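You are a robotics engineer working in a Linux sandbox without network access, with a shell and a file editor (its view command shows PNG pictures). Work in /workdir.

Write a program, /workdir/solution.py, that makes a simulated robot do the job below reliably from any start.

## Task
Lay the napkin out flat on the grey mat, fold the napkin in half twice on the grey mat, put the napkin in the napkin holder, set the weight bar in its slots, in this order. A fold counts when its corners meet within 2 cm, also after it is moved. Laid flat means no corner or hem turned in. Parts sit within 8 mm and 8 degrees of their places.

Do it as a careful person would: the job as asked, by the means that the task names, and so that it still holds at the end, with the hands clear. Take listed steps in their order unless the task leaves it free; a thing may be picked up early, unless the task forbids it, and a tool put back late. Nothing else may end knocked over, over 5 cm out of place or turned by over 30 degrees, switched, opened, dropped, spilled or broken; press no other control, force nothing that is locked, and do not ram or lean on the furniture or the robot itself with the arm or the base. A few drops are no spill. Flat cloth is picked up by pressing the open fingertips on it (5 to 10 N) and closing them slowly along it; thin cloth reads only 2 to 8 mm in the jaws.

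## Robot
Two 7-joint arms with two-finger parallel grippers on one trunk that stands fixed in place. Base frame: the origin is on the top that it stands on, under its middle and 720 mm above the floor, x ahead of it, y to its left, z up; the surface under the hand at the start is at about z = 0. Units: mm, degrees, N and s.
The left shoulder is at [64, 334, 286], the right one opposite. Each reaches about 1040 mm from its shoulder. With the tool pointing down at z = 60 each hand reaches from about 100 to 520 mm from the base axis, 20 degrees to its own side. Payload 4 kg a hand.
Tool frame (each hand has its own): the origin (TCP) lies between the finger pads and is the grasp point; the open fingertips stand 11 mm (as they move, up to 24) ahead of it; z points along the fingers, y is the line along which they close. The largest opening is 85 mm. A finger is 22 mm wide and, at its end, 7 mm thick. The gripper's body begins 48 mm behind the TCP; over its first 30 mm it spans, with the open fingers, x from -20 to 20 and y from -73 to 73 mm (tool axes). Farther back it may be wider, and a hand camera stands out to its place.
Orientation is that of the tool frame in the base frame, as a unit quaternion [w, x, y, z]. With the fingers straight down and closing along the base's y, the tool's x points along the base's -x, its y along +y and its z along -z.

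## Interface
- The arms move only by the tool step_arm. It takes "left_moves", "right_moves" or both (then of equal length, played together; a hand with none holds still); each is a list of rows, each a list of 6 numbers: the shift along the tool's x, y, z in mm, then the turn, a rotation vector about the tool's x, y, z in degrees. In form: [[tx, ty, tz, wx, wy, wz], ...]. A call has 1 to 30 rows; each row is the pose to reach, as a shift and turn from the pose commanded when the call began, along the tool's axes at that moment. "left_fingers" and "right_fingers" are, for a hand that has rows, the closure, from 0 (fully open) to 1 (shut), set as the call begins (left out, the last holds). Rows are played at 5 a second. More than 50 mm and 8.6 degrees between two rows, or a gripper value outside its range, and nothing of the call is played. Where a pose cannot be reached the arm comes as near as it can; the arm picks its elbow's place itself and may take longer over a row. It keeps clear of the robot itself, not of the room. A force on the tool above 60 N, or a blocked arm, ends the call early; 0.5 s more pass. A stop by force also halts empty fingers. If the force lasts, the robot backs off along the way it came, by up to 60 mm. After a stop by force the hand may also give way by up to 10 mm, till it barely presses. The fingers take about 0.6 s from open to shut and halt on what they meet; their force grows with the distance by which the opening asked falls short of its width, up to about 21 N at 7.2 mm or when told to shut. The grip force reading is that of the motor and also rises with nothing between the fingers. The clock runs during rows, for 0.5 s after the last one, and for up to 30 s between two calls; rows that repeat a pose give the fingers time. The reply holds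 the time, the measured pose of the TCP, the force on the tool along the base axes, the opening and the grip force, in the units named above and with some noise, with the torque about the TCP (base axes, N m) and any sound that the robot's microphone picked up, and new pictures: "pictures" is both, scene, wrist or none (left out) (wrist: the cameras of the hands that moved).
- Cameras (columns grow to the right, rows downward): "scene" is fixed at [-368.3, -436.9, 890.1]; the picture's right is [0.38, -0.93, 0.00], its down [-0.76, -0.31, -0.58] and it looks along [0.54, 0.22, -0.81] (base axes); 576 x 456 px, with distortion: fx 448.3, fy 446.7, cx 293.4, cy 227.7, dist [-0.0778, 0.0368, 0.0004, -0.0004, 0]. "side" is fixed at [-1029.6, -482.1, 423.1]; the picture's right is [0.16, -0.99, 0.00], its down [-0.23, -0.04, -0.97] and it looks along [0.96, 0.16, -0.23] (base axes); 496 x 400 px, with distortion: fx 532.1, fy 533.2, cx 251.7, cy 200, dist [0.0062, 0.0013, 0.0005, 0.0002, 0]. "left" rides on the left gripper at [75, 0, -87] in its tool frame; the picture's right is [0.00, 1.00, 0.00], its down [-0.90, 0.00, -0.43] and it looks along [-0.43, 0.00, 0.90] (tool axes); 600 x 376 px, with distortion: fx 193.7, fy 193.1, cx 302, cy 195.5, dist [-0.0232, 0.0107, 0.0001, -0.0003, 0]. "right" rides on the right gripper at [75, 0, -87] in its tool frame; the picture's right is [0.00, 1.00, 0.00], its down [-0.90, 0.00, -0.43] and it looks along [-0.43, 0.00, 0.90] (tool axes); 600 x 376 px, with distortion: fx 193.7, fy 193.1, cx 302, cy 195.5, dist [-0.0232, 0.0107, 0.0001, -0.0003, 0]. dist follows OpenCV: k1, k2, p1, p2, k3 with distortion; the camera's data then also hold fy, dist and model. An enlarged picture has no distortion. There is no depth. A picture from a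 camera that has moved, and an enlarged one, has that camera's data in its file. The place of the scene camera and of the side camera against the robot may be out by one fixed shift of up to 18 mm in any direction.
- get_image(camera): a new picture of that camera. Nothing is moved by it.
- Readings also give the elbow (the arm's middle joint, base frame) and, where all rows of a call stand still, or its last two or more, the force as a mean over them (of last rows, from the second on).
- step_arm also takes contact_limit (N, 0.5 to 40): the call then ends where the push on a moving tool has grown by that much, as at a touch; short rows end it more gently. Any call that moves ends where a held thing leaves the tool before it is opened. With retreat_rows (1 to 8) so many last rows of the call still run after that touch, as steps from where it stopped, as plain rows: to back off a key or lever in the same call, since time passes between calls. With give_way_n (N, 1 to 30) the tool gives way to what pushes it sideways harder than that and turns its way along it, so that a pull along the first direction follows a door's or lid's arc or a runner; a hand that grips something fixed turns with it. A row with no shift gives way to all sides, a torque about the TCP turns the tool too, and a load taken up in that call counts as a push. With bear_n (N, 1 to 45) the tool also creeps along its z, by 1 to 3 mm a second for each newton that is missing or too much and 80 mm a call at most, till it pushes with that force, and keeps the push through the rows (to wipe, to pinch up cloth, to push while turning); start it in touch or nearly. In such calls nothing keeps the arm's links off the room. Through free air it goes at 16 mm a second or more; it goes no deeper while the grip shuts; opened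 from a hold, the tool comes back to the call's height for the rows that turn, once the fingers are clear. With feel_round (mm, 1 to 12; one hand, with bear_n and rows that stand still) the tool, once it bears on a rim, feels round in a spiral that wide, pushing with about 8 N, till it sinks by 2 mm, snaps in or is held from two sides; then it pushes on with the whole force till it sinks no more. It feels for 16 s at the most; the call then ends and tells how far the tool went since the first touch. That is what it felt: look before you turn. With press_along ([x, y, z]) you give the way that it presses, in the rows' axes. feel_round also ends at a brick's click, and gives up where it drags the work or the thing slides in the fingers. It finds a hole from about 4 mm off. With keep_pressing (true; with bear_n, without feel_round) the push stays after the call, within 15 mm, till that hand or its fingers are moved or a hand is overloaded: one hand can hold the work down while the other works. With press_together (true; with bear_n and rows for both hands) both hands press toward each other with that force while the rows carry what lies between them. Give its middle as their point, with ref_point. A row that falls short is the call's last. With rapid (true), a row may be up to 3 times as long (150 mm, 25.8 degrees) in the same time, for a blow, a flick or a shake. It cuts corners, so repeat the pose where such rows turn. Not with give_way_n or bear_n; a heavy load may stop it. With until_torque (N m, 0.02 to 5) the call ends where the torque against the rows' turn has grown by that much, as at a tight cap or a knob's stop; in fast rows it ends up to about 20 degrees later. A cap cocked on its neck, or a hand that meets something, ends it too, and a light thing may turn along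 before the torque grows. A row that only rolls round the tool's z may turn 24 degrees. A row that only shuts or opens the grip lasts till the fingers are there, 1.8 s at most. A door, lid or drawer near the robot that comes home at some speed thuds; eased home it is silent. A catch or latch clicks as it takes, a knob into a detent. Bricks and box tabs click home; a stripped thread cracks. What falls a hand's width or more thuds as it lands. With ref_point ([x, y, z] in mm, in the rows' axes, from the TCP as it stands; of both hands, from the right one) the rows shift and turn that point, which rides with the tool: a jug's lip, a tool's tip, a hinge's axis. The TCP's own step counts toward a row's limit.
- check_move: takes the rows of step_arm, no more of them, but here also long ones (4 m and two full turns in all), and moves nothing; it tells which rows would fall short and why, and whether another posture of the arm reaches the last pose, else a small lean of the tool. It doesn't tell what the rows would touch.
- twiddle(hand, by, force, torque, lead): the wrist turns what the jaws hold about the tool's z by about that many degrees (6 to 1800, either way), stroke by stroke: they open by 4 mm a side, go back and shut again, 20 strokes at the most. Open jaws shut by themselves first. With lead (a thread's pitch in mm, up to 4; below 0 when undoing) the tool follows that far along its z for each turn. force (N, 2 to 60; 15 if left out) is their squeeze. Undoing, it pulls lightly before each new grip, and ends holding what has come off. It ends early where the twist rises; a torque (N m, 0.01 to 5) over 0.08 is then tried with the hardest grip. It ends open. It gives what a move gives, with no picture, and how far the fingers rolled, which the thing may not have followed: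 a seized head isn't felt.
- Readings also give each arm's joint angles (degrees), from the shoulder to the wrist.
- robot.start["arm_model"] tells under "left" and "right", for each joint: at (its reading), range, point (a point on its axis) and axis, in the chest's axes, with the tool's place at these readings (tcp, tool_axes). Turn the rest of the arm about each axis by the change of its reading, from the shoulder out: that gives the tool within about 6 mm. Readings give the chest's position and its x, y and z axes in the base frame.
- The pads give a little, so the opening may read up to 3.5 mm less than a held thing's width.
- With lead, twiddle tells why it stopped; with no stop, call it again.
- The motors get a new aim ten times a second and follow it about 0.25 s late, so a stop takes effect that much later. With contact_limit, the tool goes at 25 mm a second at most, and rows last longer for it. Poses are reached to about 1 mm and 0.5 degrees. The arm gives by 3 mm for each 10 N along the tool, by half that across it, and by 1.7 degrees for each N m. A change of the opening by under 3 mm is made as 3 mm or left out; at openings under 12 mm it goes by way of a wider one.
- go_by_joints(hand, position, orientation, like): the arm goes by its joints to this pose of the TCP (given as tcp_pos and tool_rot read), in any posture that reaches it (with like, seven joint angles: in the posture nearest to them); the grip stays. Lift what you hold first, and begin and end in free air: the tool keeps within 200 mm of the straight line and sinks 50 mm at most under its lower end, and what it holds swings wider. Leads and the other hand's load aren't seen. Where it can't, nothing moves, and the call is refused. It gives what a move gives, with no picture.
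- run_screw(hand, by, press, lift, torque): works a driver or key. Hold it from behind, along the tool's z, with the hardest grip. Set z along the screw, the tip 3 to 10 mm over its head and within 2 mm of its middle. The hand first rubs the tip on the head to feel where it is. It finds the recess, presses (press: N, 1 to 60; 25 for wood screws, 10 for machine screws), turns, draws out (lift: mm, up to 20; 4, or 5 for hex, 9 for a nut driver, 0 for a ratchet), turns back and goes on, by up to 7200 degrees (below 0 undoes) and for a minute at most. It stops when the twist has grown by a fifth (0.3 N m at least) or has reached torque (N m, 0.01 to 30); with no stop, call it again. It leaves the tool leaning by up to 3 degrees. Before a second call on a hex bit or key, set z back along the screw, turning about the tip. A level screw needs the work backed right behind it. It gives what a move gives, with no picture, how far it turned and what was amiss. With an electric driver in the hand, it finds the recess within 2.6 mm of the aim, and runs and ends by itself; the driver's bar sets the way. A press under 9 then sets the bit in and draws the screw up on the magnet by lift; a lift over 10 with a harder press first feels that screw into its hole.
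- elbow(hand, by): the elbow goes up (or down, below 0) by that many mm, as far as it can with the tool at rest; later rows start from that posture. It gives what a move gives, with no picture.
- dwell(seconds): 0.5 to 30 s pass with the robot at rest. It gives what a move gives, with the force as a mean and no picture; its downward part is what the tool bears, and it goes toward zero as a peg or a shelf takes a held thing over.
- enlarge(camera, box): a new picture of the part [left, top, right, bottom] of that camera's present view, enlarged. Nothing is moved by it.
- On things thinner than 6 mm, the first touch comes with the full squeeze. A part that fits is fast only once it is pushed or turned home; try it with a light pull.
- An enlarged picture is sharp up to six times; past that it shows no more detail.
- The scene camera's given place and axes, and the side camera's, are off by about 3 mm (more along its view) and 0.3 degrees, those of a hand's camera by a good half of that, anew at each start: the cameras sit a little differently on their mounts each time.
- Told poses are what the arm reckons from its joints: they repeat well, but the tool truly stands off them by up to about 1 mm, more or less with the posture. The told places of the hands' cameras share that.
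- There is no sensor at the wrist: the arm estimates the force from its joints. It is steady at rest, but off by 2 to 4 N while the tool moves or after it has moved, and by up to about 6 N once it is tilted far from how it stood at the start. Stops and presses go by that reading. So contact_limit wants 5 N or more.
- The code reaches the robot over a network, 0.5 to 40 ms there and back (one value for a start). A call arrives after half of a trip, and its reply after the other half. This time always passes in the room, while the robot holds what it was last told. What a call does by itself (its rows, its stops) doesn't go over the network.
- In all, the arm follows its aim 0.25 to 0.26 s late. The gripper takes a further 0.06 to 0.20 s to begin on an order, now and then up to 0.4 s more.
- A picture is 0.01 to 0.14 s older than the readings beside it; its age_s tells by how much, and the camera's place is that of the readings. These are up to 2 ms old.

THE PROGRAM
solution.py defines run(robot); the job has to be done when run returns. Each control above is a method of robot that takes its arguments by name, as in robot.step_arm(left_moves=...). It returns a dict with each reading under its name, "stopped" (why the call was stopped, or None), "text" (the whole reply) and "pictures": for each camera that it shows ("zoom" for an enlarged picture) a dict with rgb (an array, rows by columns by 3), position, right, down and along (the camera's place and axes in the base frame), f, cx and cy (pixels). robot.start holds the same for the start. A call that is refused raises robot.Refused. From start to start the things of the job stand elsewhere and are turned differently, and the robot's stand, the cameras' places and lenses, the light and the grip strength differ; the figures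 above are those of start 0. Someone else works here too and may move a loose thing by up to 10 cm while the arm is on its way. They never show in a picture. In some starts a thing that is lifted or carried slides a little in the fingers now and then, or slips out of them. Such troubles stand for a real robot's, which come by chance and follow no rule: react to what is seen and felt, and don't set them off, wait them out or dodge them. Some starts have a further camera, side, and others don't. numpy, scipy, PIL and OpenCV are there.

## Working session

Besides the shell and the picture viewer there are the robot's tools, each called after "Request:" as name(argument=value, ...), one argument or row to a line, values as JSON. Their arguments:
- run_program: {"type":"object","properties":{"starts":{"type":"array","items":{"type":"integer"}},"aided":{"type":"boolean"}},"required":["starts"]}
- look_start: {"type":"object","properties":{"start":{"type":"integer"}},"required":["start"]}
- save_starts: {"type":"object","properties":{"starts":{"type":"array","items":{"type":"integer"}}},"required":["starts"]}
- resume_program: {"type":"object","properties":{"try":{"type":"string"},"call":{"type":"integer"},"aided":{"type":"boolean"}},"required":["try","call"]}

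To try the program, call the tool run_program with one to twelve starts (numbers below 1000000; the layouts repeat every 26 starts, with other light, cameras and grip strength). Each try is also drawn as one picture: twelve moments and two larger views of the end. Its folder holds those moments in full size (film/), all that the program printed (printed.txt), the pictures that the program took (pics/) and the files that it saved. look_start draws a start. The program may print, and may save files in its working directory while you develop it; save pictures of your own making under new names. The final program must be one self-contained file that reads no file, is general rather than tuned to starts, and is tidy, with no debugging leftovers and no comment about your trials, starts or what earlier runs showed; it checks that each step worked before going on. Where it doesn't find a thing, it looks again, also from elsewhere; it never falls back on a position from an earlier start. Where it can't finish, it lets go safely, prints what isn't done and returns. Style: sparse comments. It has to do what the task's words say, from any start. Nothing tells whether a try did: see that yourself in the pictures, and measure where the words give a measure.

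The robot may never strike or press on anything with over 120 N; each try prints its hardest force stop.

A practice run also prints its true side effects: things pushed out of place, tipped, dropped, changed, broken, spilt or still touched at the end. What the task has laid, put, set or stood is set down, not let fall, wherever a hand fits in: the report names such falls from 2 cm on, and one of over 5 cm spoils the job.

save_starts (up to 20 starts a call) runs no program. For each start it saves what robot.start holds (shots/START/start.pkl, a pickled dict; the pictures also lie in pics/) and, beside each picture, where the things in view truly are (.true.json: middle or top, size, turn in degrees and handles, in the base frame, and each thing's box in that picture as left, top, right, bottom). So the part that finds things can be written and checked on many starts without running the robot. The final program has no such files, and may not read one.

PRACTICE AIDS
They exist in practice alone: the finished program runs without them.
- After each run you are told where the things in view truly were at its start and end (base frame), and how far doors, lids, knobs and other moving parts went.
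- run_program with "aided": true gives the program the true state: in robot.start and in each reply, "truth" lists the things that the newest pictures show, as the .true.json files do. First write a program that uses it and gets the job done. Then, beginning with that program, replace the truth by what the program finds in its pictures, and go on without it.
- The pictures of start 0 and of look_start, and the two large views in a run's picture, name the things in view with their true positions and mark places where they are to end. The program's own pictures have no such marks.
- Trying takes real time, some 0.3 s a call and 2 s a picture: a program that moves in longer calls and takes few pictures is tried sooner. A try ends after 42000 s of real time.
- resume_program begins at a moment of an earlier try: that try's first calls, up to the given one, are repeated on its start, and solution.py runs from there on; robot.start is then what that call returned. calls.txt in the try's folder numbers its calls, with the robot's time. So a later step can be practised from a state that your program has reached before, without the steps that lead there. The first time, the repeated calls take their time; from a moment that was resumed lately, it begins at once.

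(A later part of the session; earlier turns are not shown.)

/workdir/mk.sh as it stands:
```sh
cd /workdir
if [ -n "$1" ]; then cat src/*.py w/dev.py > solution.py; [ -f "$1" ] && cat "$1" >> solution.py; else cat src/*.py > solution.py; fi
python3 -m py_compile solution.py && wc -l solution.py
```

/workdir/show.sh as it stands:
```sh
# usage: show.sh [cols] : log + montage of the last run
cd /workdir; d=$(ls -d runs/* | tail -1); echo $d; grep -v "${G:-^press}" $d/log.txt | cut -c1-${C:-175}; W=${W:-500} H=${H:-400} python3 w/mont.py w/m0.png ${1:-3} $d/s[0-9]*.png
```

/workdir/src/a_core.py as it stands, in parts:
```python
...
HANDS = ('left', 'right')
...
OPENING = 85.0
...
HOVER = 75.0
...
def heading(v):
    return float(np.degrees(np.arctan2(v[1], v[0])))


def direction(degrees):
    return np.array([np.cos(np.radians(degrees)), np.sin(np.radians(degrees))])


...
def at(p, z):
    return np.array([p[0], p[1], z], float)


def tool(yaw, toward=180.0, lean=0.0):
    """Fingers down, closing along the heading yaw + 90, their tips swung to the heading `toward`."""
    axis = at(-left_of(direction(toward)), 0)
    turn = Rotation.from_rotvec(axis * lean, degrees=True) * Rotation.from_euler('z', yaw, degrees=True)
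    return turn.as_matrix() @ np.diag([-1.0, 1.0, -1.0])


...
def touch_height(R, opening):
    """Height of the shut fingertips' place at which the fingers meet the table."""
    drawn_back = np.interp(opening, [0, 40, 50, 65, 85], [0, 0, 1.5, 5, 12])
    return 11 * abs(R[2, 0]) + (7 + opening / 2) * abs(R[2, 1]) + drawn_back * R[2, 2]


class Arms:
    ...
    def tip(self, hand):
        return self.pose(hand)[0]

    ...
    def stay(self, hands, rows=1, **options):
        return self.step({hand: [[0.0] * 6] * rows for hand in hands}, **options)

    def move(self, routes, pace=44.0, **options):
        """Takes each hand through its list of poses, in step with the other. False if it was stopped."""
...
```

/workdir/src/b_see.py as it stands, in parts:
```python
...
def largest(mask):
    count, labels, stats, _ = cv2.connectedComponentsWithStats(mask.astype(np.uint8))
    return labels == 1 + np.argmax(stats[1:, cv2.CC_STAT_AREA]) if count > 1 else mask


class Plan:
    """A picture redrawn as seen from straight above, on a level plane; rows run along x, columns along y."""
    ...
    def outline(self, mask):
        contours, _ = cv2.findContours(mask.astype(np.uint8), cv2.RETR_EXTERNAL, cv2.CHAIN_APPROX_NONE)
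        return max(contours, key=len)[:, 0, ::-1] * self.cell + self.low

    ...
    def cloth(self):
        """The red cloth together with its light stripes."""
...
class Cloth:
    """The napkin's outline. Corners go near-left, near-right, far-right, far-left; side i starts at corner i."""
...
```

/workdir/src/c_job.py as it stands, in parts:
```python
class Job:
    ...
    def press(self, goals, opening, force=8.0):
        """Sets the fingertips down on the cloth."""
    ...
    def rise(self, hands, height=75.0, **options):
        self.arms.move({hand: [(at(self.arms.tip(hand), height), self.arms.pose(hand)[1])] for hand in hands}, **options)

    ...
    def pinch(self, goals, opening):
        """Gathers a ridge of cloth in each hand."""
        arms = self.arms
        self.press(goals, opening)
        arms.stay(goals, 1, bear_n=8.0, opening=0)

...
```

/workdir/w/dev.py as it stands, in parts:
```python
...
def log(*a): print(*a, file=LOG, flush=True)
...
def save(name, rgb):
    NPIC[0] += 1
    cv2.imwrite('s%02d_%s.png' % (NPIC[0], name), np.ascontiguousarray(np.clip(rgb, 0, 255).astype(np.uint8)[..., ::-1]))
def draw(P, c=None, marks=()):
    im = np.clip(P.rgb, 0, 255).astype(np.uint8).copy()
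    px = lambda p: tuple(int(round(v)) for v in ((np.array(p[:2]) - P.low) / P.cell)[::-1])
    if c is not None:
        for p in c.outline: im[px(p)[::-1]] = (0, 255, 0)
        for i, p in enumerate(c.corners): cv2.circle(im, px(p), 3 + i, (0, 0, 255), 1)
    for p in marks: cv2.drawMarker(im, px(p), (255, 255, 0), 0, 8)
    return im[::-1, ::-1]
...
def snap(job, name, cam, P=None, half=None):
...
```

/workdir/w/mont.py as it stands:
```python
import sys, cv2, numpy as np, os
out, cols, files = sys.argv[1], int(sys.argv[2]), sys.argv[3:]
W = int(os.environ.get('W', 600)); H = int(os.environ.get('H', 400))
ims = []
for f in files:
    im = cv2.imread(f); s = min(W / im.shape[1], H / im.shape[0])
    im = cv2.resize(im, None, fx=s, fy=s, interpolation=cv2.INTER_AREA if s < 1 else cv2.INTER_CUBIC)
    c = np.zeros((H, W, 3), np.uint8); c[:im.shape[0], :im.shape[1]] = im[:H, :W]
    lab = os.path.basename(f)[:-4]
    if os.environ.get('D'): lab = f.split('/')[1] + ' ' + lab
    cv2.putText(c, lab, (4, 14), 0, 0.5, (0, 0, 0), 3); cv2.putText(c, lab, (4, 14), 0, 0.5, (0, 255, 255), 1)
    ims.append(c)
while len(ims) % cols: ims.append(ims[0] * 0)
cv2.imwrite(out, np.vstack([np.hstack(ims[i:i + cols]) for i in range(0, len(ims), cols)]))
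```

```bash
cd /workdir && cat src/c_job.py w/dev.py w/e1.py
```

```text
class Job:
    def __init__(self, robot):
        self.robot = robot
        self.arms = Arms(robot)
        self.cloth = None

    def zoom(self, hand, box):
        return self.robot.enlarge(camera=hand, box=[int(v) for v in box])['pictures']['zoom']

    def survey(self):
        """Takes both hands out of the way and looks down on the napkin."""
        left = camera_pose((330, 110, 520), tool(90, 270, 25))
        right = camera_pose((400, -560, 400), tool(0, 180, 25))
        self.arms.move({'left': [left], 'right': [right]}, opening=OPENING)
        self.plan = Plan(self.zoom('left', (120, 0, 480, 226)), (-40, -440), (720, 240), 2.0)
        self.cloth = Cloth(self.plan, largest(self.plan.cloth()))
        return self.cloth

    def hover(self, goals, opening):
        """Brings the hands over their places; gives what each one's camera sees of the napkin."""
        arms = self.arms
        arms.move({hand: [(at(p, HOVER), R)] for hand, (p, R) in goals.items()}, opening=opening, pictures='wrist')
        views = {}
        for hand, (p, _) in goals.items():
            plan = Plan(arms.now['pictures'][hand], p - 230, p + 230, 2.0, 1.0)
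            views[hand] = plan, plan.cloth()
        return views

    def press(self, goals, opening, force=8.0):
        """Sets the fingertips down on the cloth."""
        arms = self.arms
        arms.move({hand: [(at(p, z + touch_height(R, opening)), R) for z in (25, 1)] for hand, (p, R) in goals.items()},
                  pace=25)
        for _ in range(5):
            arms.stay(goals, 2, bear_n=force)
            if all(-arms.force(hand) @ arms.pose(hand)[1][:, 2] > force - 2.5 for hand in goals):
                break

    def rise(self, hands, height=75.0, **options):
        self.arms.move({hand: [(at(self.arms.tip(hand), height), self.arms.pose(hand)[1])] for hand in hands}, **options)

    def drag(self, starts, ends):
        """Presses the shut fingers on the cloth and slides it."""
        arms, routes = self.arms, {}
        self.hover(starts, 0)
        self.press(starts, 0)
        for hand, (p, R) in ends.items():
            tip, R0 = arms.pose(hand)
            routes[hand] = [(at(p, tip[2] + touch_height(R, 0) - touch_height(R0, 0)), R)]
        arms.move(routes, pace=20)
        arms.shift({hand: -70 * arms.pose(hand)[1][:, 2] for hand in ends})

    def draw_out(self):
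        """Drags the far side away from the robot, which brings the near hem within reach and straightens it."""
        cloth = self.cloth
        near_left, near_right, far_right, far_left = cloth.corners
        far = unit(far_left + far_right - near_left - near_right)
        ends = {}
        for hand, side in zip(HANDS, (1, -1)):
            end = cloth.outline[np.argmax(cloth.outline @ (0.6 * far + 0.8 * side * left_of(far)))]
            ends[hand] = cloth.inside(end, 20)
        half = min(np.linalg.norm(ends['left'] - ends['right']) + 40, SIDE - 50) / 2
        self.drag({hand: (p, reachable(hand, p, 0, free=True)) for hand, p in ends.items()},
                  {hand: ((610, -90 + side * half), tool(0)) for hand, side in zip(HANDS, (1, -1))})

    def pinch(self, goals, opening):
        """Gathers a ridge of cloth in each hand."""
        arms = self.arms
        self.press(goals, opening)
        arms.stay(goals, 1, bear_n=8.0, opening=0)

    def holds(self, hand):
        return self.arms.width(hand) > 1.3

    def shake_out(self):
        """Hangs the napkin by its near corners and lays it down toward the robot."""
        arms, cloth = self.arms, self.cloth
        opening, along, inside = 42, 31, 16
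        goals = {}
        for hand, corner, turn in (('left', 0, 1), ('right', 1, -1)):
            hem = cloth.hem(corner, 0)
            p = cloth.corners[corner] + along * hem + inside * turn * left_of(hem)
            goals[hand] = p, reachable(hand, p, wrap(heading(hem) + 90, -90))
        half = SIDE / 2 - along - 0.36 * opening
        self.hover(goals, opening)
        self.press(goals, opening)
        span = arms.tip('right') - arms.tip('left')
        slack = np.linalg.norm(span) / 2 - half
        if slack > 3:
            way = at(unit(span[:2]), 0) * slack
            arms.shift({'left': way, 'right': -way}, pace=10, bear_n=8.0)
        arms.stay(goals, 1, bear_n=8.0, opening=0)
        start = (arms.tip('left') + arms.tip('right'))[:2] / 2

        def both(*stations):
            return {hand: [((x, -90 + side * half, z), tool(0, 180, lean)) for x, z, lean in stations]
                    for hand, side in zip(HANDS, (1, -1))}
        arms.shift({hand: (15, 0, 40) for hand in HANDS}, pace=20)
        arms.move(both((start[0] + 70, 170, 0), (480, 400, 0)), pace=35)
        arms.move(both((480, 320, 0), (320, 130, 20), (185, 30, 33), (125, 12, 33)), pace=30)
        arms.stay(HANDS, 1, opening=opening)
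        arms.shift({hand: (45, 0, 70) for hand in HANDS})

    def corner(self, hand, guess, outward):
        """A corner of the napkin in the hand's newest picture."""
        plan = Plan(self.arms.now['pictures'][hand], guess - 110, guess + 110, 1.5, 0.75)
        found = plan.corner(plan.cloth(), guess, unit(outward))
        if found is None:
            raise Failed('a corner is not where it was expected')
        return found[0]

    def plough(self, corners, inward, sides, yaws, span, inset):
        """Takes two corners: one finger pins the cloth while the other pushes the hem up into a ridge."""
        opening = span + 6

        def goals():
            return {hand: (p + (span - opening / 2) * inward - inset * sides[hand], tool(yaws[hand], heading(inward), 1.8))
                    for hand, p in corners.items()}
        self.hover(goals(), opening)
        corners = {hand: self.corner(hand, p, sides[hand] - inward) for hand, p in corners.items()}
        self.pinch(goals(), opening)
        return {hand: self.arms.tip(hand)[2] for hand in corners}

    def lay_on(self, corners, onward, sides, yaws, span, inset, floors):
        """Lets the held ridges go just short of two corners and strokes them flat onto these."""
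        arms = self.arms

        def route(*stations):
            return {hand: [(at(p + ahead * onward - inset * sides[hand], floors[hand] + z), tool(yaws[hand]))
                           for ahead, z in stations] for hand, p in corners.items()}
        arms.move(route((-span - 40, 50), (-span, 14)), pace=22)
        arms.stay(corners, 1, opening=OPENING)
        low = 3.5 - touch_height(tool(0), OPENING)
        arms.move(route((-span - 15, 12), (-span - 15, low), (55, low), (70, 15), (40, HOVER)), pace=15)

    def first_fold(self):
        """Hangs the napkin by its far corners, lays the free half down and the held half on top of it."""
        arms, span, inset, middle = self.arms, 30, 7.5, -105
        sides = {'left': direction(90), 'right': direction(270)}
        yaws = dict.fromkeys(HANDS, 90)
        corners = {'left': self.cloth.square[3], 'right': self.cloth.square[2]}
        floors = self.plough(corners, direction(180), sides, yaws, span, inset)

        def route(*stations):
            return {hand: [((x, middle + sides[hand][1] * (SIDE / 2 - inset - 1), z), tool(90, 180, lean))
                           for x, z, lean in stations] for hand in HANDS}
        arms.shift({hand: (-10, 0, 40) for hand in HANDS}, pace=20)
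        arms.move(route((400, 170, 0), (400, 300, 0), (435, 372, 0)), pace=35)
        arms.move(route((410, 337, 0), (350, 312, 0), (260, 232, 12), (170, 140, 24)), pace=28)
        arms.move(route((230, 150, 12), (290, 110, 0)), pace=28, pictures='wrist')
        corners = {hand: self.corner(hand, np.array([408, middle + side[1] * SIDE / 2]), side + direction(0))
                   for hand, side in sides.items()}
        self.lay_on(corners, direction(0), sides, yaws, span - 2, inset, floors)
        return corners

    def second_fold(self, far):
        """Carries the right end of the strip over onto its left end."""
        arms, span, inset = self.arms, 61, 10
        sides = {'left': direction(180), 'right': direction(0)}
        yaws = {'left': 0, 'right': 179.9}
        corners = {'left': far['right'] - [SIDE / 2 - 3, 0], 'right': far['right']}
        arms.move({'left': [((300, 0, 110), tool(45))], 'right': [((410, -280, 90), tool(135))]})
        floors = self.plough(corners, direction(90), sides, yaws, span, inset)
        start = {hand: arms.tip(hand) for hand in HANDS}

        def route(*stations):
            return {hand: [(at(start[hand] + [0, along, 0], z), tool(yaws[hand])) for along, z in stations] for hand in HANDS}
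        arms.move(route((12, 40)), pace=20)
        arms.move(route((45, 80), (125, 105), (170, 95)), pace=28, pictures='wrist')
        ends = {'left': far['left'] - [SIDE / 2 - 3, 35], 'right': far['left'] - [0, 35]}
        ends = {hand: self.corner(hand, p, sides[hand] + direction(90)) for hand, p in ends.items()}
        self.lay_on(ends, direction(90), sides, yaws, span + 6, inset, floors)
        return ends


def run(robot):
    job = Job(robot)
    job.survey()
    job.draw_out()
    job.survey()
    job.shake_out()
    job.survey()


import sys, time, pickle
T0 = time.time(); LOG = open('log.txt', 'w'); NPIC = [0]
def log(*a): print(*a, file=LOG, flush=True)
def nap(r):
    for t in r.get('truth') or []:
        if t['name'] == 'napkin': return t
def brief(r, tag=''):
    s = '%-16s t%.1f r%.0f ' % (tag, r['time'], time.time() - T0)
    for h in HANDS:
        w, x, y, z = r[h + '_tool_rot']; R = Rotation.from_quat([x, y, z, w]).as_matrix()
        s += '%s%s F%s w%.1f ' % (h[0], np.round(np.array(r[h + '_tcp_pos']) + 24 * R[:, 2]).astype(int).tolist(), np.round(r[h + '_wrist_force']).astype(int).tolist(), r[h + '_grip_width'])
    s = s.replace(', ', ',')
    t = nap(r)
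    if t: s += '| %s %s %s' % (str(np.array(t['own_corners']).astype(int).tolist()).replace(' ', ''), t['lies_open'], t['top_z'])
    if r.get('stopped'): s += ' STOP ' + r['stopped'][:70]
    log(s)
_step = Arms.step
def step(self, rows, opening=None, **o):
    f = sys._getframe(1)
    while f.f_code.co_name in ('move', 'stay', 'shift', 'step'): f = f.f_back
    ok = _step(self, rows, opening, **o)
    brief(self.now, '%s:%d' % (f.f_code.co_name[:11], len(next(iter(rows.values())))))
    if 'short' in self.now['text'] and not self.now['stopped']: log('    TEXT', [l for l in self.now['text'].split('\n') if 'short' in l][0][:200])
    if f.f_code.co_name == 'pinch' and PT: log('    TEXT', self.now['text'].replace('\n', ' | ')[:PT])
    return ok
PT = 0
Arms.step = step
def save(name, rgb):
    NPIC[0] += 1
    cv2.imwrite('s%02d_%s.png' % (NPIC[0], name), np.ascontiguousarray(np.clip(rgb, 0, 255).astype(np.uint8)[..., ::-1]))
def draw(P, c=None, marks=()):
    im = np.clip(P.rgb, 0, 255).astype(np.uint8).copy()
    px = lambda p: tuple(int(round(v)) for v in ((np.array(p[:2]) - P.low) / P.cell)[::-1])
    if c is not None:
        for p in c.outline: im[px(p)[::-1]] = (0, 255, 0)
        for i, p in enumerate(c.corners): cv2.circle(im, px(p), 3 + i, (0, 0, 255), 1)
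    for p in marks: cv2.drawMarker(im, px(p), (255, 255, 0), 0, 8)
    return im[::-1, ::-1]
_survey = Job.survey
def survey(self, *a, **k):
    c = _survey(self, *a, **k)
    if c is not None:
        log('   SEEN area %.3f' % (c.area / SIDE ** 2), 'corners', c.corners.round().astype(int).tolist(), 'len', c.lengths.round().tolist(), 'square', c.square.round().astype(int).tolist())
    save('survey', draw(self.plan, c))
    return c
Job.survey = survey
_CAMS = {}
def snap(job, name, cam, P=None, half=None):
    r = job.robot
    if P is None: return save(name, r.get_image(camera=cam)['pictures'][cam]['rgb'])
    if cam in HANDS or cam not in _CAMS:
        try: _CAMS[cam] = r.get_image(camera=cam)['pictures'][cam]
        except Exception: return
    c = _CAMS[cam]
    u, v = project(c, np.array(P, float)); s = half * c['f'] / np.linalg.norm(np.array(P) - c['position'])
    H, W = c['rgb'].shape[:2]; k = H / W
    save(name, r.enlarge(camera=cam, box=[int(max(0, u - s)), int(max(0, v - s * k)), int(min(W, u + s)), int(min(H, v + s * k))])['pictures']['zoom']['rgb'])
_extent = Plan.extent
def extent(self, mask, p, way):
    r = _extent(self, mask, p, way)
    a, b = p + r[0] * way, p + r[1] * way
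    log('   EXTENT', np.round(r, 1), 'len %.1f' % (r[1] - r[0]), a.round(1), b.round(1))
    im = draw(self, None, [a, b, p]).copy(); e = (mask & ~(cv2.erode(mask.astype(np.uint8), disc(1)) > 0))[::-1, ::-1]; im[e] = (0, 255, 0)
    save('extent', im)
    return r
Plan.extent = extent
_corner = Plan.corner
def corner(self, mask, guess, outward, *a, **k):
    r = _corner(self, mask, guess, outward, *a, **k)
    log('   CORNER', np.round(guess), None if r is None else (r[0].round(1).tolist(), round(heading(r[1])), round(heading(r[2]))))
    im = draw(self, None, [] if r is None else [r[0]]).copy(); e = (mask & ~(cv2.erode(mask.astype(np.uint8), disc(1)) > 0))[::-1, ::-1]; im[e] = (0, 255, 0)
    c = (np.array(im.shape[:2]) - (np.array(guess) - self.low) / self.cell).astype(int); h = int(90 / self.cell)
    save('corner', im[max(0, c[0] - h):c[0] + h, max(0, c[1] - h):c[1] + h])
    return r
Plan.corner = corner
_move=Arms.move
def run(robot):
    job=Job(robot); arms=job.arms
    _stay=arms.stay
    def stay(hands,rows=1,**o):
        if o.get('opening')==OPENING: snap(job,'down','right',arms.tip('right'),70)
        r=_stay(hands,rows,**o)
        if o.get('opening')==OPENING: snap(job,'open','right',arms.tip('right'),70); snap(job,'open','left',arms.tip('left'),70)
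        return r
    arms.stay=stay
    e=job.second_fold({'left':np.array([413.,74]),'right':np.array([408.,-297])})
    snap(job,'up','right',at(e['right'],5),70)
    snap(job,'up','left',at(e['left'],5),70)
    snap(job,'up','scene',(310,-40,5),170)
```

```bash
cd /workdir && cat runs/051_start12/calls.txt | tail -32; cat runs/051_start12/log.txt | cut -c1-200; ls runs | tail -5
```

```text
42 68.3 s step_arm
43 71.0 s step_arm
44 71.0 s get_image
45 71.1 s enlarge
46 75.3 s step_arm
47 77.1 s step_arm
48 79.0 s step_arm
49 80.5 s step_arm
50 84.0 s step_arm
51 85.8 s step_arm
52 88.4 s step_arm
53 90.7 s step_arm
54 91.6 s step_arm
55 92.5 s step_arm
56 98.0 s step_arm
57 99.1 s step_arm
58 101.8 s step_arm
59 103.6 s step_arm
60 103.6 s get_image
61 103.6 s enlarge
62 105.1 s step_arm
63 105.2 s get_image
64 105.2 s enlarge
65 105.2 s get_image
66 105.2 s enlarge
67 110.5 s step_arm
68 110.5 s get_image
69 110.5 s enlarge
70 110.5 s get_image
71 110.6 s enlarge
72 110.6 s get_image
73 110.6 s enlarge
second_fold:6    t85.8 r28 l[301,-1,110] F[0,2,2] w84.8 r[411,-280,90] F[1,1,-1] w85.2 | [[416,75,1],[411,-297,1],[405,-294,9],[411,72,2]] 0.51 16.0
hover:7          t88.4 r31 l[233,-270,75] F[1,1,2] w66.8 r[397,-269,75] F[0,0,-2] w67.2 | [[416,75,1],[411,-297,1],[405,-294,9],[411,72,2]] 0.51 16.0
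   CORNER [ 224. -297.] ([225.3, -301.2], 0, 87)
   CORNER [ 408. -297.] ([410.3, -292.6], 74, -176)
press:4          t90.7 r36 l[235,-274,-3] F[1,2,1] w66.8 r[400,-265,-4] F[-1,-1,0] w67.2 | [[416,75,1],[411,-297,1],[405,-294,9],[411,72,2]] 0.51 16.0
press:2          t91.6 r39 l[235,-275,-6] F[-2,2,6] w67.2 r[400,-265,-6] F[-3,-1,8] w68.0 | [[416,75,1],[411,-297,1],[405,-294,10],[411,72,2]] 0.51 15.0
press:2          t92.5 r44 l[235,-275,-6] F[-2,2,7] w67.2 r[400,-265,-6] F[-3,-1,8] w68.0 | [[416,75,1],[411,-297,1],[405,-294,10],[411,72,2]] 0.51 15.0
pinch:1          t98.0 r76 l[237,-275,1] F[1,4,8] w6.0 r[400,-265,2] F[-1,-1,8] w3.2 | [[409,50,1],[407,-266,3],[401,-266,7],[404,46,2]] 0.44 32.0
second_fold:3    t99.1 r84 l[236,-262,35] F[1,3,2] w2.4 r[400,-253,37] F[0,0,0] w2.8 | [[411,48,1],[406,-254,38],[401,-254,42],[406,44,2]] 0.42 67.0
second_fold:7    t101.8 r102 l[237,-105,94] F[2,2,1] w2.4 r[401,-96,94] F[-1,2,0] w2.8 | [[411,48,1],[407,-96,96],[402,-97,99],[406,45,2]] 0.27 124.0
   CORNER [228.  39.] ([227.2, 49.9], -90, -16)
   CORNER [413.  39.] ([411.7, 49.9], -180, -90)
lay_on:6         t103.6 r115 l[237,-17,16] F[2,0,3] w2.4 r[401,-17,16] F[-2,0,2] w3.2 | [[412,51,1],[408,-18,17],[403,-18,21],[407,48,2]] 0.24 46.0
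lay_on:1         t105.1 r124 l[236,-18,16] F[1,-1,1] w84.8 r[401,-17,16] F[0,1,1] w85.2 | [[412,54,1],[414,12,20],[405,9,28],[408,51,2]] 0.24 28.0
lay_on:20        t110.5 r134 l[237,91,76] F[1,1,0] w84.8 r[401,90,76] F[0,0,-1] w85.2 | [[412,54,1],[414,12,20],[405,9,28],[408,51,2]] 0.24 28.0
047_start12
048_start12
049_start12
050_start12
051_start12
```

View /workdir/w/m0.png

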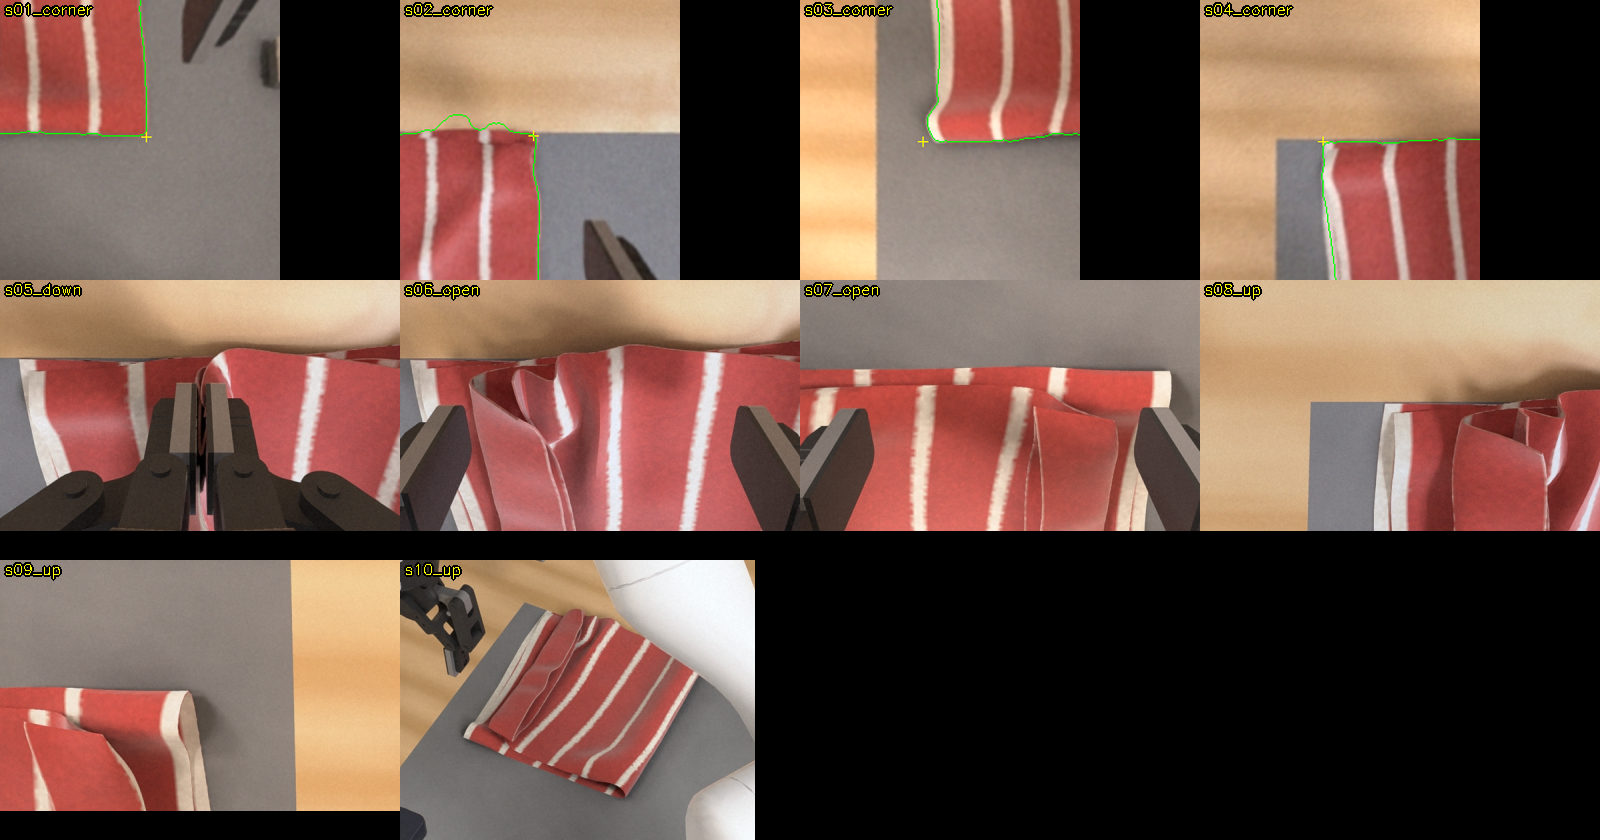

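```bash
cd /workdir && sed -i 's/low = 3.5 - touch_height(tool(0), OPENING)/low = 3.5 + touch_height(tool(0), OPENING)/' src/c_job.py && cat > w/e1.py <<'EOF'
def run(robot):
    job=Job(robot); arms=job.arms
    corners={'left':np.array([227.2,49.9]),'right':np.array([411.7,49.9])}
    sides = {'left': direction(180), 'right': direction(0)}
    yaws = {'left': 0, 'right': 179.9}
    floors={'left':1.5,'right':1.5}; span=67; inset=10; onward=direction(90)
    def route(*stations):
        return {hand: [(at(p + ahead * onward - inset * sides[hand], floors[hand] + z), tool(yaws[hand]))
                       for ahead, z in stations] for hand, p in corners.items()}
    low = 3.5 + touch_height(tool(0), OPENING)
    arms.move(route((-span - 15, 12), (-span - 15, low), (-10, low)), pace=15)
    snap(job,'mid','right',arms.tip('right')+[0,-40,10],70)
    arms.move(route((25, low)), pace=15)
    snap(job,'mid','right',arms.tip('right')+[0,-40,10],70)
    arms.move(route((55, low), (70, 15), (40, HOVER)), pace=15)
    snap(job,'up','right',at(corners['right'],5),70)
    snap(job,'up','left',at(corners['left'],5),70)
    snap(job,'up','scene',(310,-40,5),170)
EOF
sh mk.sh w/e1.py
```

```text
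582 solution.py
```

Request:
resume_program(
  try="051_start12",
  call=62,
  aided=true,
)

```text
start 12: the program ran to its end; ended at 111 s after 13 calls; force stops 0; side effects: none; picture: runs/052_start12/film.png
truly, at the start (base frame, mm): napkin middle [193.0, -150.0, 11.0], its own corners [[129.0, 37.0, 1.0], [25.0, -216.0, 1.0], [153.0, -303.0, 2.0], [294.0, -48.0, 3.0]], 53% lying open; grey mat top [182.0, -180.0, 0.0], turned -90.0 degrees; napkin holder top [100.0, -580.0, 4.0], turned -90.0 degrees; weight bar middle [278.0, -510.0, 17.0], turned 93.0 degrees; napkin holder middle [100.0, -580.0, 21.0], turned -90.0 degrees
truly, at the end (base frame, mm): napkin middle [334.0, -15.0, 4.0], its own corners [[408.0, 82.0, 1.0], [407.0, 89.0, 13.0], [403.0, 92.0, 1.0], [406.0, 78.0, 2.0]], 26% lying open; grey mat top [182.0, -180.0, 0.0], turned -90.0 degrees; napkin holder top [100.0, -580.0, 4.0], turned -90.0 degrees; weight bar middle [278.0, -510.0, 17.0], turned 93.0 degrees; plate rack leaflet middle [404.0, 120.0, -172.0], turned -90.0 degrees
```

```bash
cd /workdir && sh show.sh
```

```text
runs/052_start12
run:9            t107.6 r169 l[237,41,-7] F[1,0,3] w84.8 r[402,39,-8] F[2,-1,0] w85.2 | [[412,54,1],[410,23,18],[405,15,28],[409,51,2]] 0.23 33.0
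run:3            t108.9 r176 l[237,75,-6] F[-1,1,0] w84.8 r[402,75,-6] F[0,-1,0] w85.2 | [[410,72,1],[409,53,18],[403,82,1],[407,69,2]] 0.23 39.0
run:9            t111.4 r185 l[237,90,76] F[0,0,-1] w84.8 r[402,90,76] F[-1,1,1] w85.2 | [[408,82,1],[407,89,13],[403,92,1],[406,78,2]] 0.26 23.0
```

View /workdir/w/m0.png

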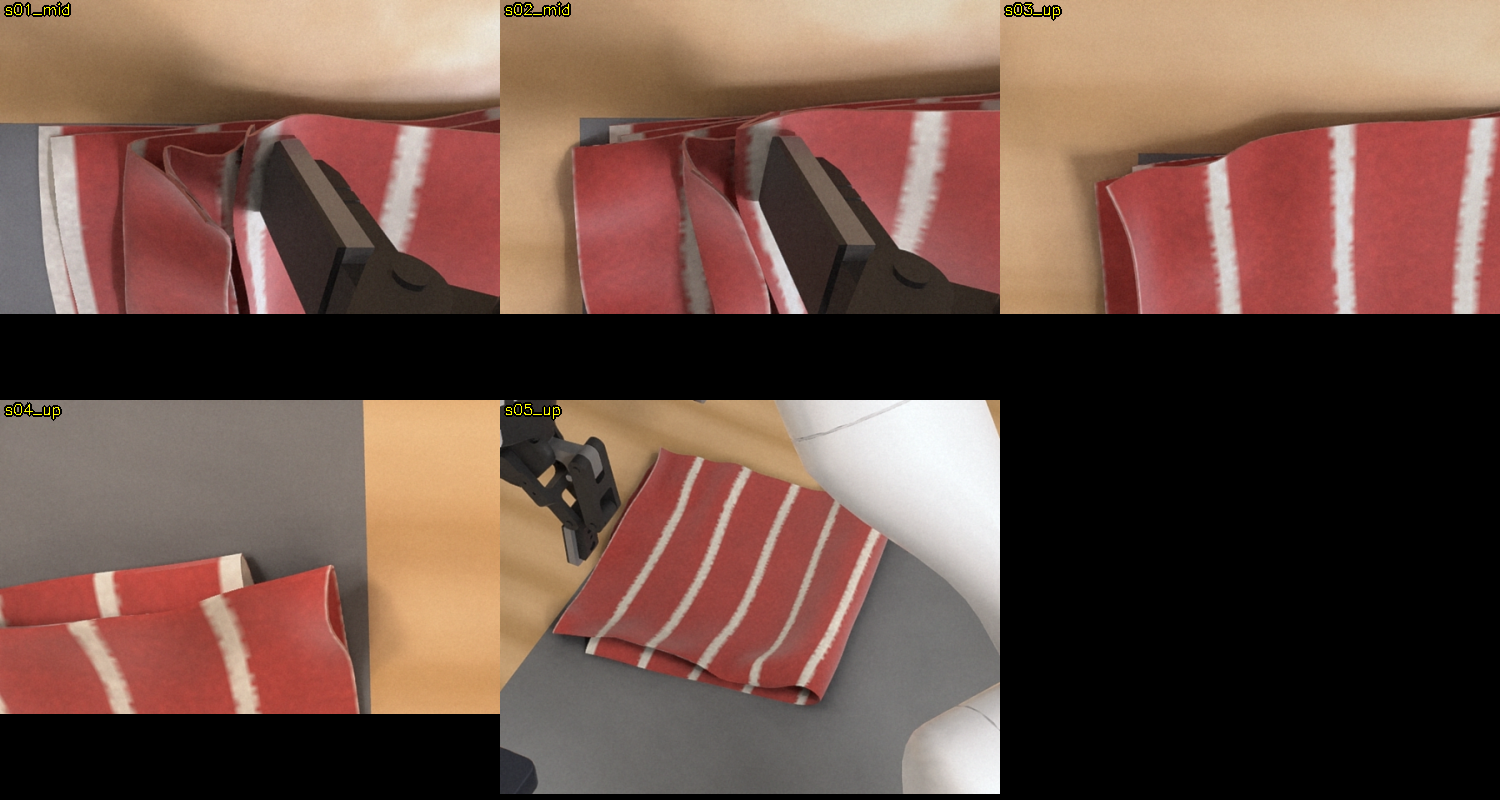

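```bash
cd /workdir && cat > w/e1.py <<'EOF'
def run(robot):
    job=Job(robot); arms=job.arms
    corners={'left':np.array([227.2,49.9]),'right':np.array([411.7,49.9])}
    sides = {'left': direction(180), 'right': direction(0)}
    yaws = {'left': 0, 'right': 179.9}
    floors={'left':1.5,'right':1.5}; span=67; inset=10; onward=direction(90)
    pin=-span-45
    def goals(w):
        tilt=np.degrees(np.arcsin(3.5/(w+7)))
        return {hand:(p+(pin+w/2)*onward-inset*sides[hand], tool(yaws[hand], heading(onward), tilt)) for hand,p in corners.items()}
    job.rise(HANDS,45)
    arms.move({h:[(at(p,40),R)] for h,(p,R) in goals(20).items()},opening=20)
    job.press(goals(20),20,6)
    snap(job,'pin','right',arms.tip('right')+[0,30,10],70)
    fl={h:arms.tip(h)[2]-touch_height(R,20) for h,(p,R) in goals(20).items()}
    for w in (35,50,62,74,85):
        arms.move({h:[(at(p,fl[h]+touch_height(R,w)),R)] for h,(p,R) in goals(w).items()},opening=w)
        if w in (50,74,85): snap(job,'w%d'%w,'right',arms.tip('right')+[0,30,15],70)
    job.rise(HANDS,75)
    snap(job,'up','right',at(corners['right'],5),70)
    snap(job,'up','left',at(corners['left'],5),70)
    snap(job,'up','scene',(310,-40,5),170)
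EOF
sh mk.sh w/e1.py
```

```text
586 solution.py
```

Request:
resume_program(
  try="051_start12",
  call=62,
  aided=true,
)

```text
start 12: the program ran to its end; ended at 117 s after 24 calls; force stops 0; side effects: none; picture: runs/053_start12/film.png
truly, at the start (base frame, mm): napkin middle [193.0, -150.0, 11.0], its own corners [[129.0, 37.0, 1.0], [25.0, -216.0, 1.0], [153.0, -303.0, 2.0], [294.0, -48.0, 3.0]], 53% lying open; grey mat top [182.0, -180.0, 0.0], turned -90.0 degrees; napkin holder top [100.0, -580.0, 4.0], turned -90.0 degrees; weight bar middle [278.0, -510.0, 17.0], turned 93.0 degrees; napkin holder middle [100.0, -580.0, 21.0], turned -90.0 degrees
truly, at the end (base frame, mm): napkin middle [326.0, -33.0, 4.0], its own corners [[415.0, 54.0, 1.0], [415.0, 53.0, 13.0], [408.0, 60.0, 1.0], [412.0, 51.0, 2.0]], 27% lying open; grey mat top [182.0, -180.0, 0.0], turned -90.0 degrees; napkin holder top [100.0, -580.0, 4.0], turned -90.0 degrees; weight bar middle [278.0, -510.0, 17.0], turned 93.0 degrees; plate rack leaflet middle [404.0, 120.0, -172.0], turned -90.0 degrees
```

```bash
cd /workdir && G=xxx sh show.sh
```

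```text
runs/053_start12
rise:1           t106.6 r10 l[237,-17,45] F[1,0,0] w84.8 r[401,-16,45] F[1,1,-1] w85.2 | [[412,54,1],[414,12,20],[405,9,28],[408,51,2]] 0.24 28.0
run:1            t107.9 r11 l[237,-52,40] F[-1,1,2] w20.4 r[401,-53,41] F[2,0,1] w20.0 | [[412,54,1],[414,12,20],[405,9,28],[408,51,2]] 0.24 28.0
press:2          t108.8 r14 l[237,-53,4] F[0,2,6] w20.4 r[402,-52,5] F[0,1,6] w19.6 | [[412,54,1],[414,12,20],[405,9,28],[408,51,2]] 0.24 28.0
press:2          t109.7 r19 l[237,-53,4] F[0,3,6] w20.4 r[402,-52,5] F[-1,1,6] w19.6 | [[412,54,1],[414,12,20],[405,9,28],[408,51,2]] 0.24 28.0
run:1            t111.0 r28 l[237,-44,3] F[0,2,4] w35.6 r[402,-45,4] F[1,-2,4] w34.8 | [[411,54,1],[412,22,18],[404,17,27],[408,51,2]] 0.24 27.0
run:1            t112.2 r34 l[237,-37,1] F[-1,2,4] w50.4 r[401,-38,2] F[0,-1,3] w50.0 | [[416,52,1],[416,21,18],[407,16,28],[413,49,2]] 0.25 28.0
run:1            t113.4 r40 l[237,-31,0] F[0,2,1] w62.4 r[402,-31,0] F[0,-1,0] w62.0 | [[414,54,1],[417,24,18],[406,20,29],[412,51,2]] 0.25 32.0
run:1            t114.6 r47 l[237,-25,-4] F[-1,2,2] w74.4 r[401,-25,-3] F[1,0,1] w74.0 | [[415,54,1],[416,45,15],[408,60,1],[412,51,2]] 0.26 25.0
run:1            t115.9 r55 l[237,-20,-8] F[-1,0,0] w85.2 r[402,-20,-7] F[1,-2,0] w85.2 | [[415,54,1],[413,55,16],[408,61,1],[412,51,2]] 0.25 23.0
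rise:2           t117.0 r59 l[237,-19,75] F[1,2,1] w85.2 r[402,-19,76] F[-1,1,0] w85.2 | [[415,54,1],[415,53,13],[408,60,1],[412,51,2]] 0.27 25.0
```

View /workdir/w/m0.png

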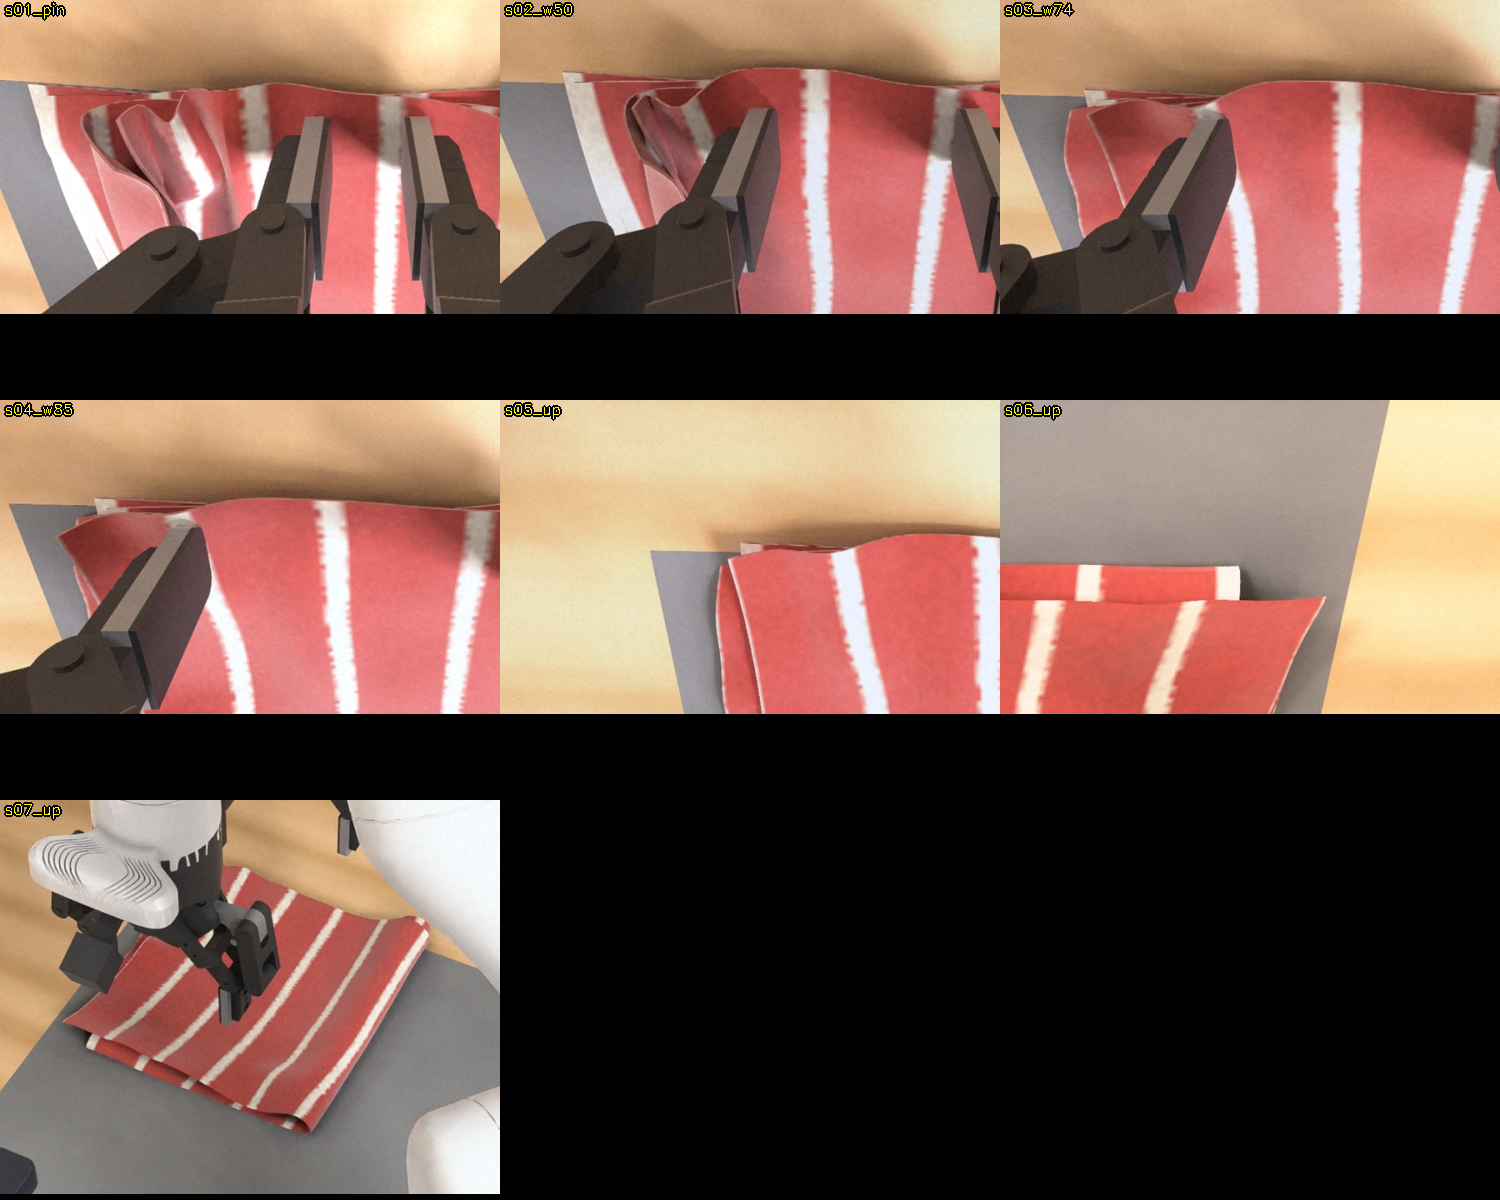

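```bash
cd /workdir && tail -3 runs/053_start12/calls.txt && cat > w/e1.py <<'EOF'
def run(robot):
    job=Job(robot); arms=job.arms
    yaws = {'left': 0, 'right': 179.9}
    g={'left':(np.array([240.,55]),tool(0)),'right':(np.array([402.,46]),tool(179.9))}
    arms.move({h:[(at(p,50),R)] for h,(p,R) in g.items()},opening=0)
    job.press(g,0)
    job.rise(HANDS,75)
    arms.move({'left':[((330,150,200),tool(0)),((400,250,300),tool(45))],'right':[((350,-60,200),tool(179.9))]},pictures='wrist',opening=42)
    plan=Plan(arms.now['pictures']['right'],(150,-220),(500,130),4.0,1.0); c=Cloth(plan,largest(plan.cloth()))
    log(c.corners,c.square); save('top',draw(plan,c))
    mid=(c.corners[1]+c.corners[2])/2
    y=c.outline[np.abs(c.outline[:,0]-mid[0])<10][:,1].min()
    span,op=33,42
    p=np.array([mid[0],y+span-op/2]); R=tool(179.9,90,2.5)
    arms.move({'right':[(at(p,60),R)]})
    job.pinch({'right':(p,R)},op)
    snap(job,'pinch','right',arms.tip('right'),100)
    arms.move({'right':[(at(p+[0,-10],50),tool(179.9))]},pace=20)
    arms.move({'right':[(at(p+[0,-70],90),tool(179.9))]},pace=25)
    snap(job,'lift','scene',arms.tip('right')+[0,40,-40],170)
    snap(job,'lift','side',arms.tip('right')+[0,40,-40],170)
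    arms.move({'right':[((340,-400,90),tool(179.9)),((335,-500,90),tool(160)),((300,-570,90),tool(125))]},pace=35)
    snap(job,'turn','scene',arms.tip('right')+[0,40,-40],220)
    arms.move({'right':[((240,-592,90),tool(98)),((170,-585,85),tool(90))]},pace=30)
    snap(job,'wall','scene',arms.tip('right')+[40,0,-40],220)
    arms.move({'right':[((90,-580,60),tool(90,90,0)),((35,-580,14),tool(90,90,3))]},pace=25)
    snap(job,'down','scene',(100,-580,10),200)
    arms.stay(['right'],1,opening=50)
    arms.move({'right':[((35,-580,60),tool(90,90,3)),((100,-610,170),tool(90,90,0))]},pictures='wrist')
    plan=Plan(arms.now['pictures']['right'],(-60,-740),(260,-420),8.0,1.0); c=Cloth(plan,largest(plan.cloth()))
    log(c.corners,c.square); save('top',draw(plan,c))
    snap(job,'end','scene',(100,-580,10),200)
EOF
sh mk.sh w/e1.py
```

```text
84 117.0 s enlarge
85 117.1 s get_image
86 117.1 s enlarge
596 solution.py
```

Request:
resume_program(
  try="053_start12",
  call=86,
  aided=true,
)

```text
start 12: the program ran to its end; ended at 145 s after 26 calls; force stops 0; side effects: none; picture: runs/054_start12/film.png
truly, at the start (base frame, mm): napkin middle [193.0, -150.0, 11.0], its own corners [[129.0, 37.0, 1.0], [25.0, -216.0, 1.0], [153.0, -303.0, 2.0], [294.0, -48.0, 3.0]], 53% lying open; grey mat top [182.0, -180.0, 0.0], turned -90.0 degrees; napkin holder top [100.0, -580.0, 4.0], turned -90.0 degrees; weight bar middle [278.0, -510.0, 17.0], turned 93.0 degrees; napkin holder middle [100.0, -580.0, 21.0], turned -90.0 degrees
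truly, at the end (base frame, mm): napkin middle [106.0, -577.0, 8.0], its own corners [[209.0, -657.0, 5.0], [190.0, -657.0, 16.0], [207.0, -648.0, 7.0], [207.0, -654.0, 6.0]], 25% lying open; grey mat top [182.0, -180.0, 0.0], turned -90.0 degrees; napkin holder top [100.0, -580.0, 4.0], turned -90.0 degrees; weight bar middle [278.0, -510.0, 17.0], turned 93.0 degrees; napkin holder middle [100.0, -580.0, 21.0], turned -90.0 degrees
```

```bash
cd /workdir && G=xxx sh show.sh
```

```text
runs/054_start12
run:2            t118.8 r44 l[240,55,50] F[0,1,-1] w0.0 r[402,46,49] F[-1,0,1] w0.0 | [[415,54,1],[415,53,13],[408,60,1],[412,51,2]] 0.27 25.0
press:3          t119.9 r46 l[240,55,2] F[0,0,4] w0.0 r[403,47,3] F[-2,0,2] w0.0 | [[415,55,0],[415,56,6],[409,61,1],[412,52,1]] 0.27 25.0
press:2          t120.8 r51 l[240,55,2] F[0,1,8] w0.0 r[403,47,3] F[-3,-2,7] w0.0 | [[415,55,0],[415,56,6],[409,61,1],[412,52,1]] 0.27 25.0
rise:2           t121.8 r54 l[240,55,73] F[0,2,3] w0.0 r[402,46,70] F[0,-1,-2] w0.0 | [[415,54,1],[415,54,11],[409,60,1],[412,51,2]] 0.27 25.0
run:11           t124.6 r57 l[399,250,301] F[0,1,0] w42.4 r[350,-59,200] F[0,0,-1] w42.0 | [[415,54,1],[415,54,11],[409,60,1],[412,51,2]] 0.27 25.0
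[[ 235.   67.]
 [ 224. -117.]
 [ 419. -117.]
 [ 415.   56.]] [[ 228.09132219   67.50135151]
 [ 225.36906052 -121.33883878]
 [ 422.8577766  -123.81216483]
 [ 414.79593182   61.93903669]]
run:4            t126.0 r58 l[399,250,301] F[0,1,0] w42.4 r[322,-113,60] F[0,0,0] w42.0 | [[415,54,1],[415,54,11],[409,60,1],[412,51,2]] 0.27 25.0
press:3          t127.8 r62 l[399,250,301] F[0,1,0] w42.4 r[322,-113,3] F[-1,2,0] w42.0 | [[415,54,1],[415,54,12],[409,60,1],[412,51,2]] 0.27 25.0
press:2          t128.8 r66 l[399,250,301] F[0,1,0] w42.4 r[322,-112,-1] F[0,1,6] w42.0 | [[415,55,1],[415,54,11],[409,61,1],[412,51,2]] 0.26 25.0
pinch:1          t130.4 r77 l[399,250,301] F[0,1,0] w42.4 r[324,-112,2] F[1,1,9] w12.0 | [[413,50,1],[413,43,12],[406,56,1],[410,47,2]] 0.25 34.0
run:3            t131.5 r84 l[399,250,301] F[0,1,0] w42.4 r[319,-124,46] F[-2,-1,-2] w10.8 | [[410,33,1],[410,18,12],[404,34,2],[407,30,2]] 0.23 62.0
run:3            t132.6 r89 l[399,250,301] F[0,1,0] w42.4 r[321,-182,90] F[-1,1,-1] w10.8 | [[407,-59,1],[407,-74,12],[401,-58,2],[404,-63,2]] 0.19 106.0
run:15           t136.2 r107 l[399,250,301] F[0,1,0] w42.4 r[301,-571,90] F[1,2,0] w2.4 | [[436,-533,1],[428,-544,11],[433,-527,2],[432,-533,2]] 0.19 115.0
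run:7            t138.9 r127 l[399,250,301] F[0,1,0] w42.4 r[169,-585,85] F[-1,0,0] w2.4 | [[302,-664,1],[288,-667,10],[303,-659,5],[299,-662,3]] 0.2 107.0
run:7            t141.1 r144 l[399,250,301] F[0,1,0] w42.4 r[37,-579,16] F[7,1,8] w3.2 | [[210,-657,5],[191,-656,16],[208,-648,7],[208,-654,6]] 0.24 47.0
run:1            t143.5 r158 l[399,250,301] F[0,1,0] w42.4 r[38,-578,17] F[1,0,-1] w50.4 | [[209,-657,5],[190,-657,16],[207,-648,7],[207,-654,6]] 0.25 35.0
run:4            t145.0 r160 l[399,250,301] F[0,1,0] w42.4 r[101,-611,165] F[-1,0,2] w50.4 | [[209,-657,5],[190,-657,16],[207,-648,7],[207,-654,6]] 0.25 35.0
[[  11. -517.]
 [  25. -675.]
 [ 207. -657.]
 [ 160. -468.]] [[  12.10349721 -519.75978423]
 [  18.46109136 -678.69824063]
 [ 212.10977729 -659.23184019]
 [ 160.         -468.        ]]
```

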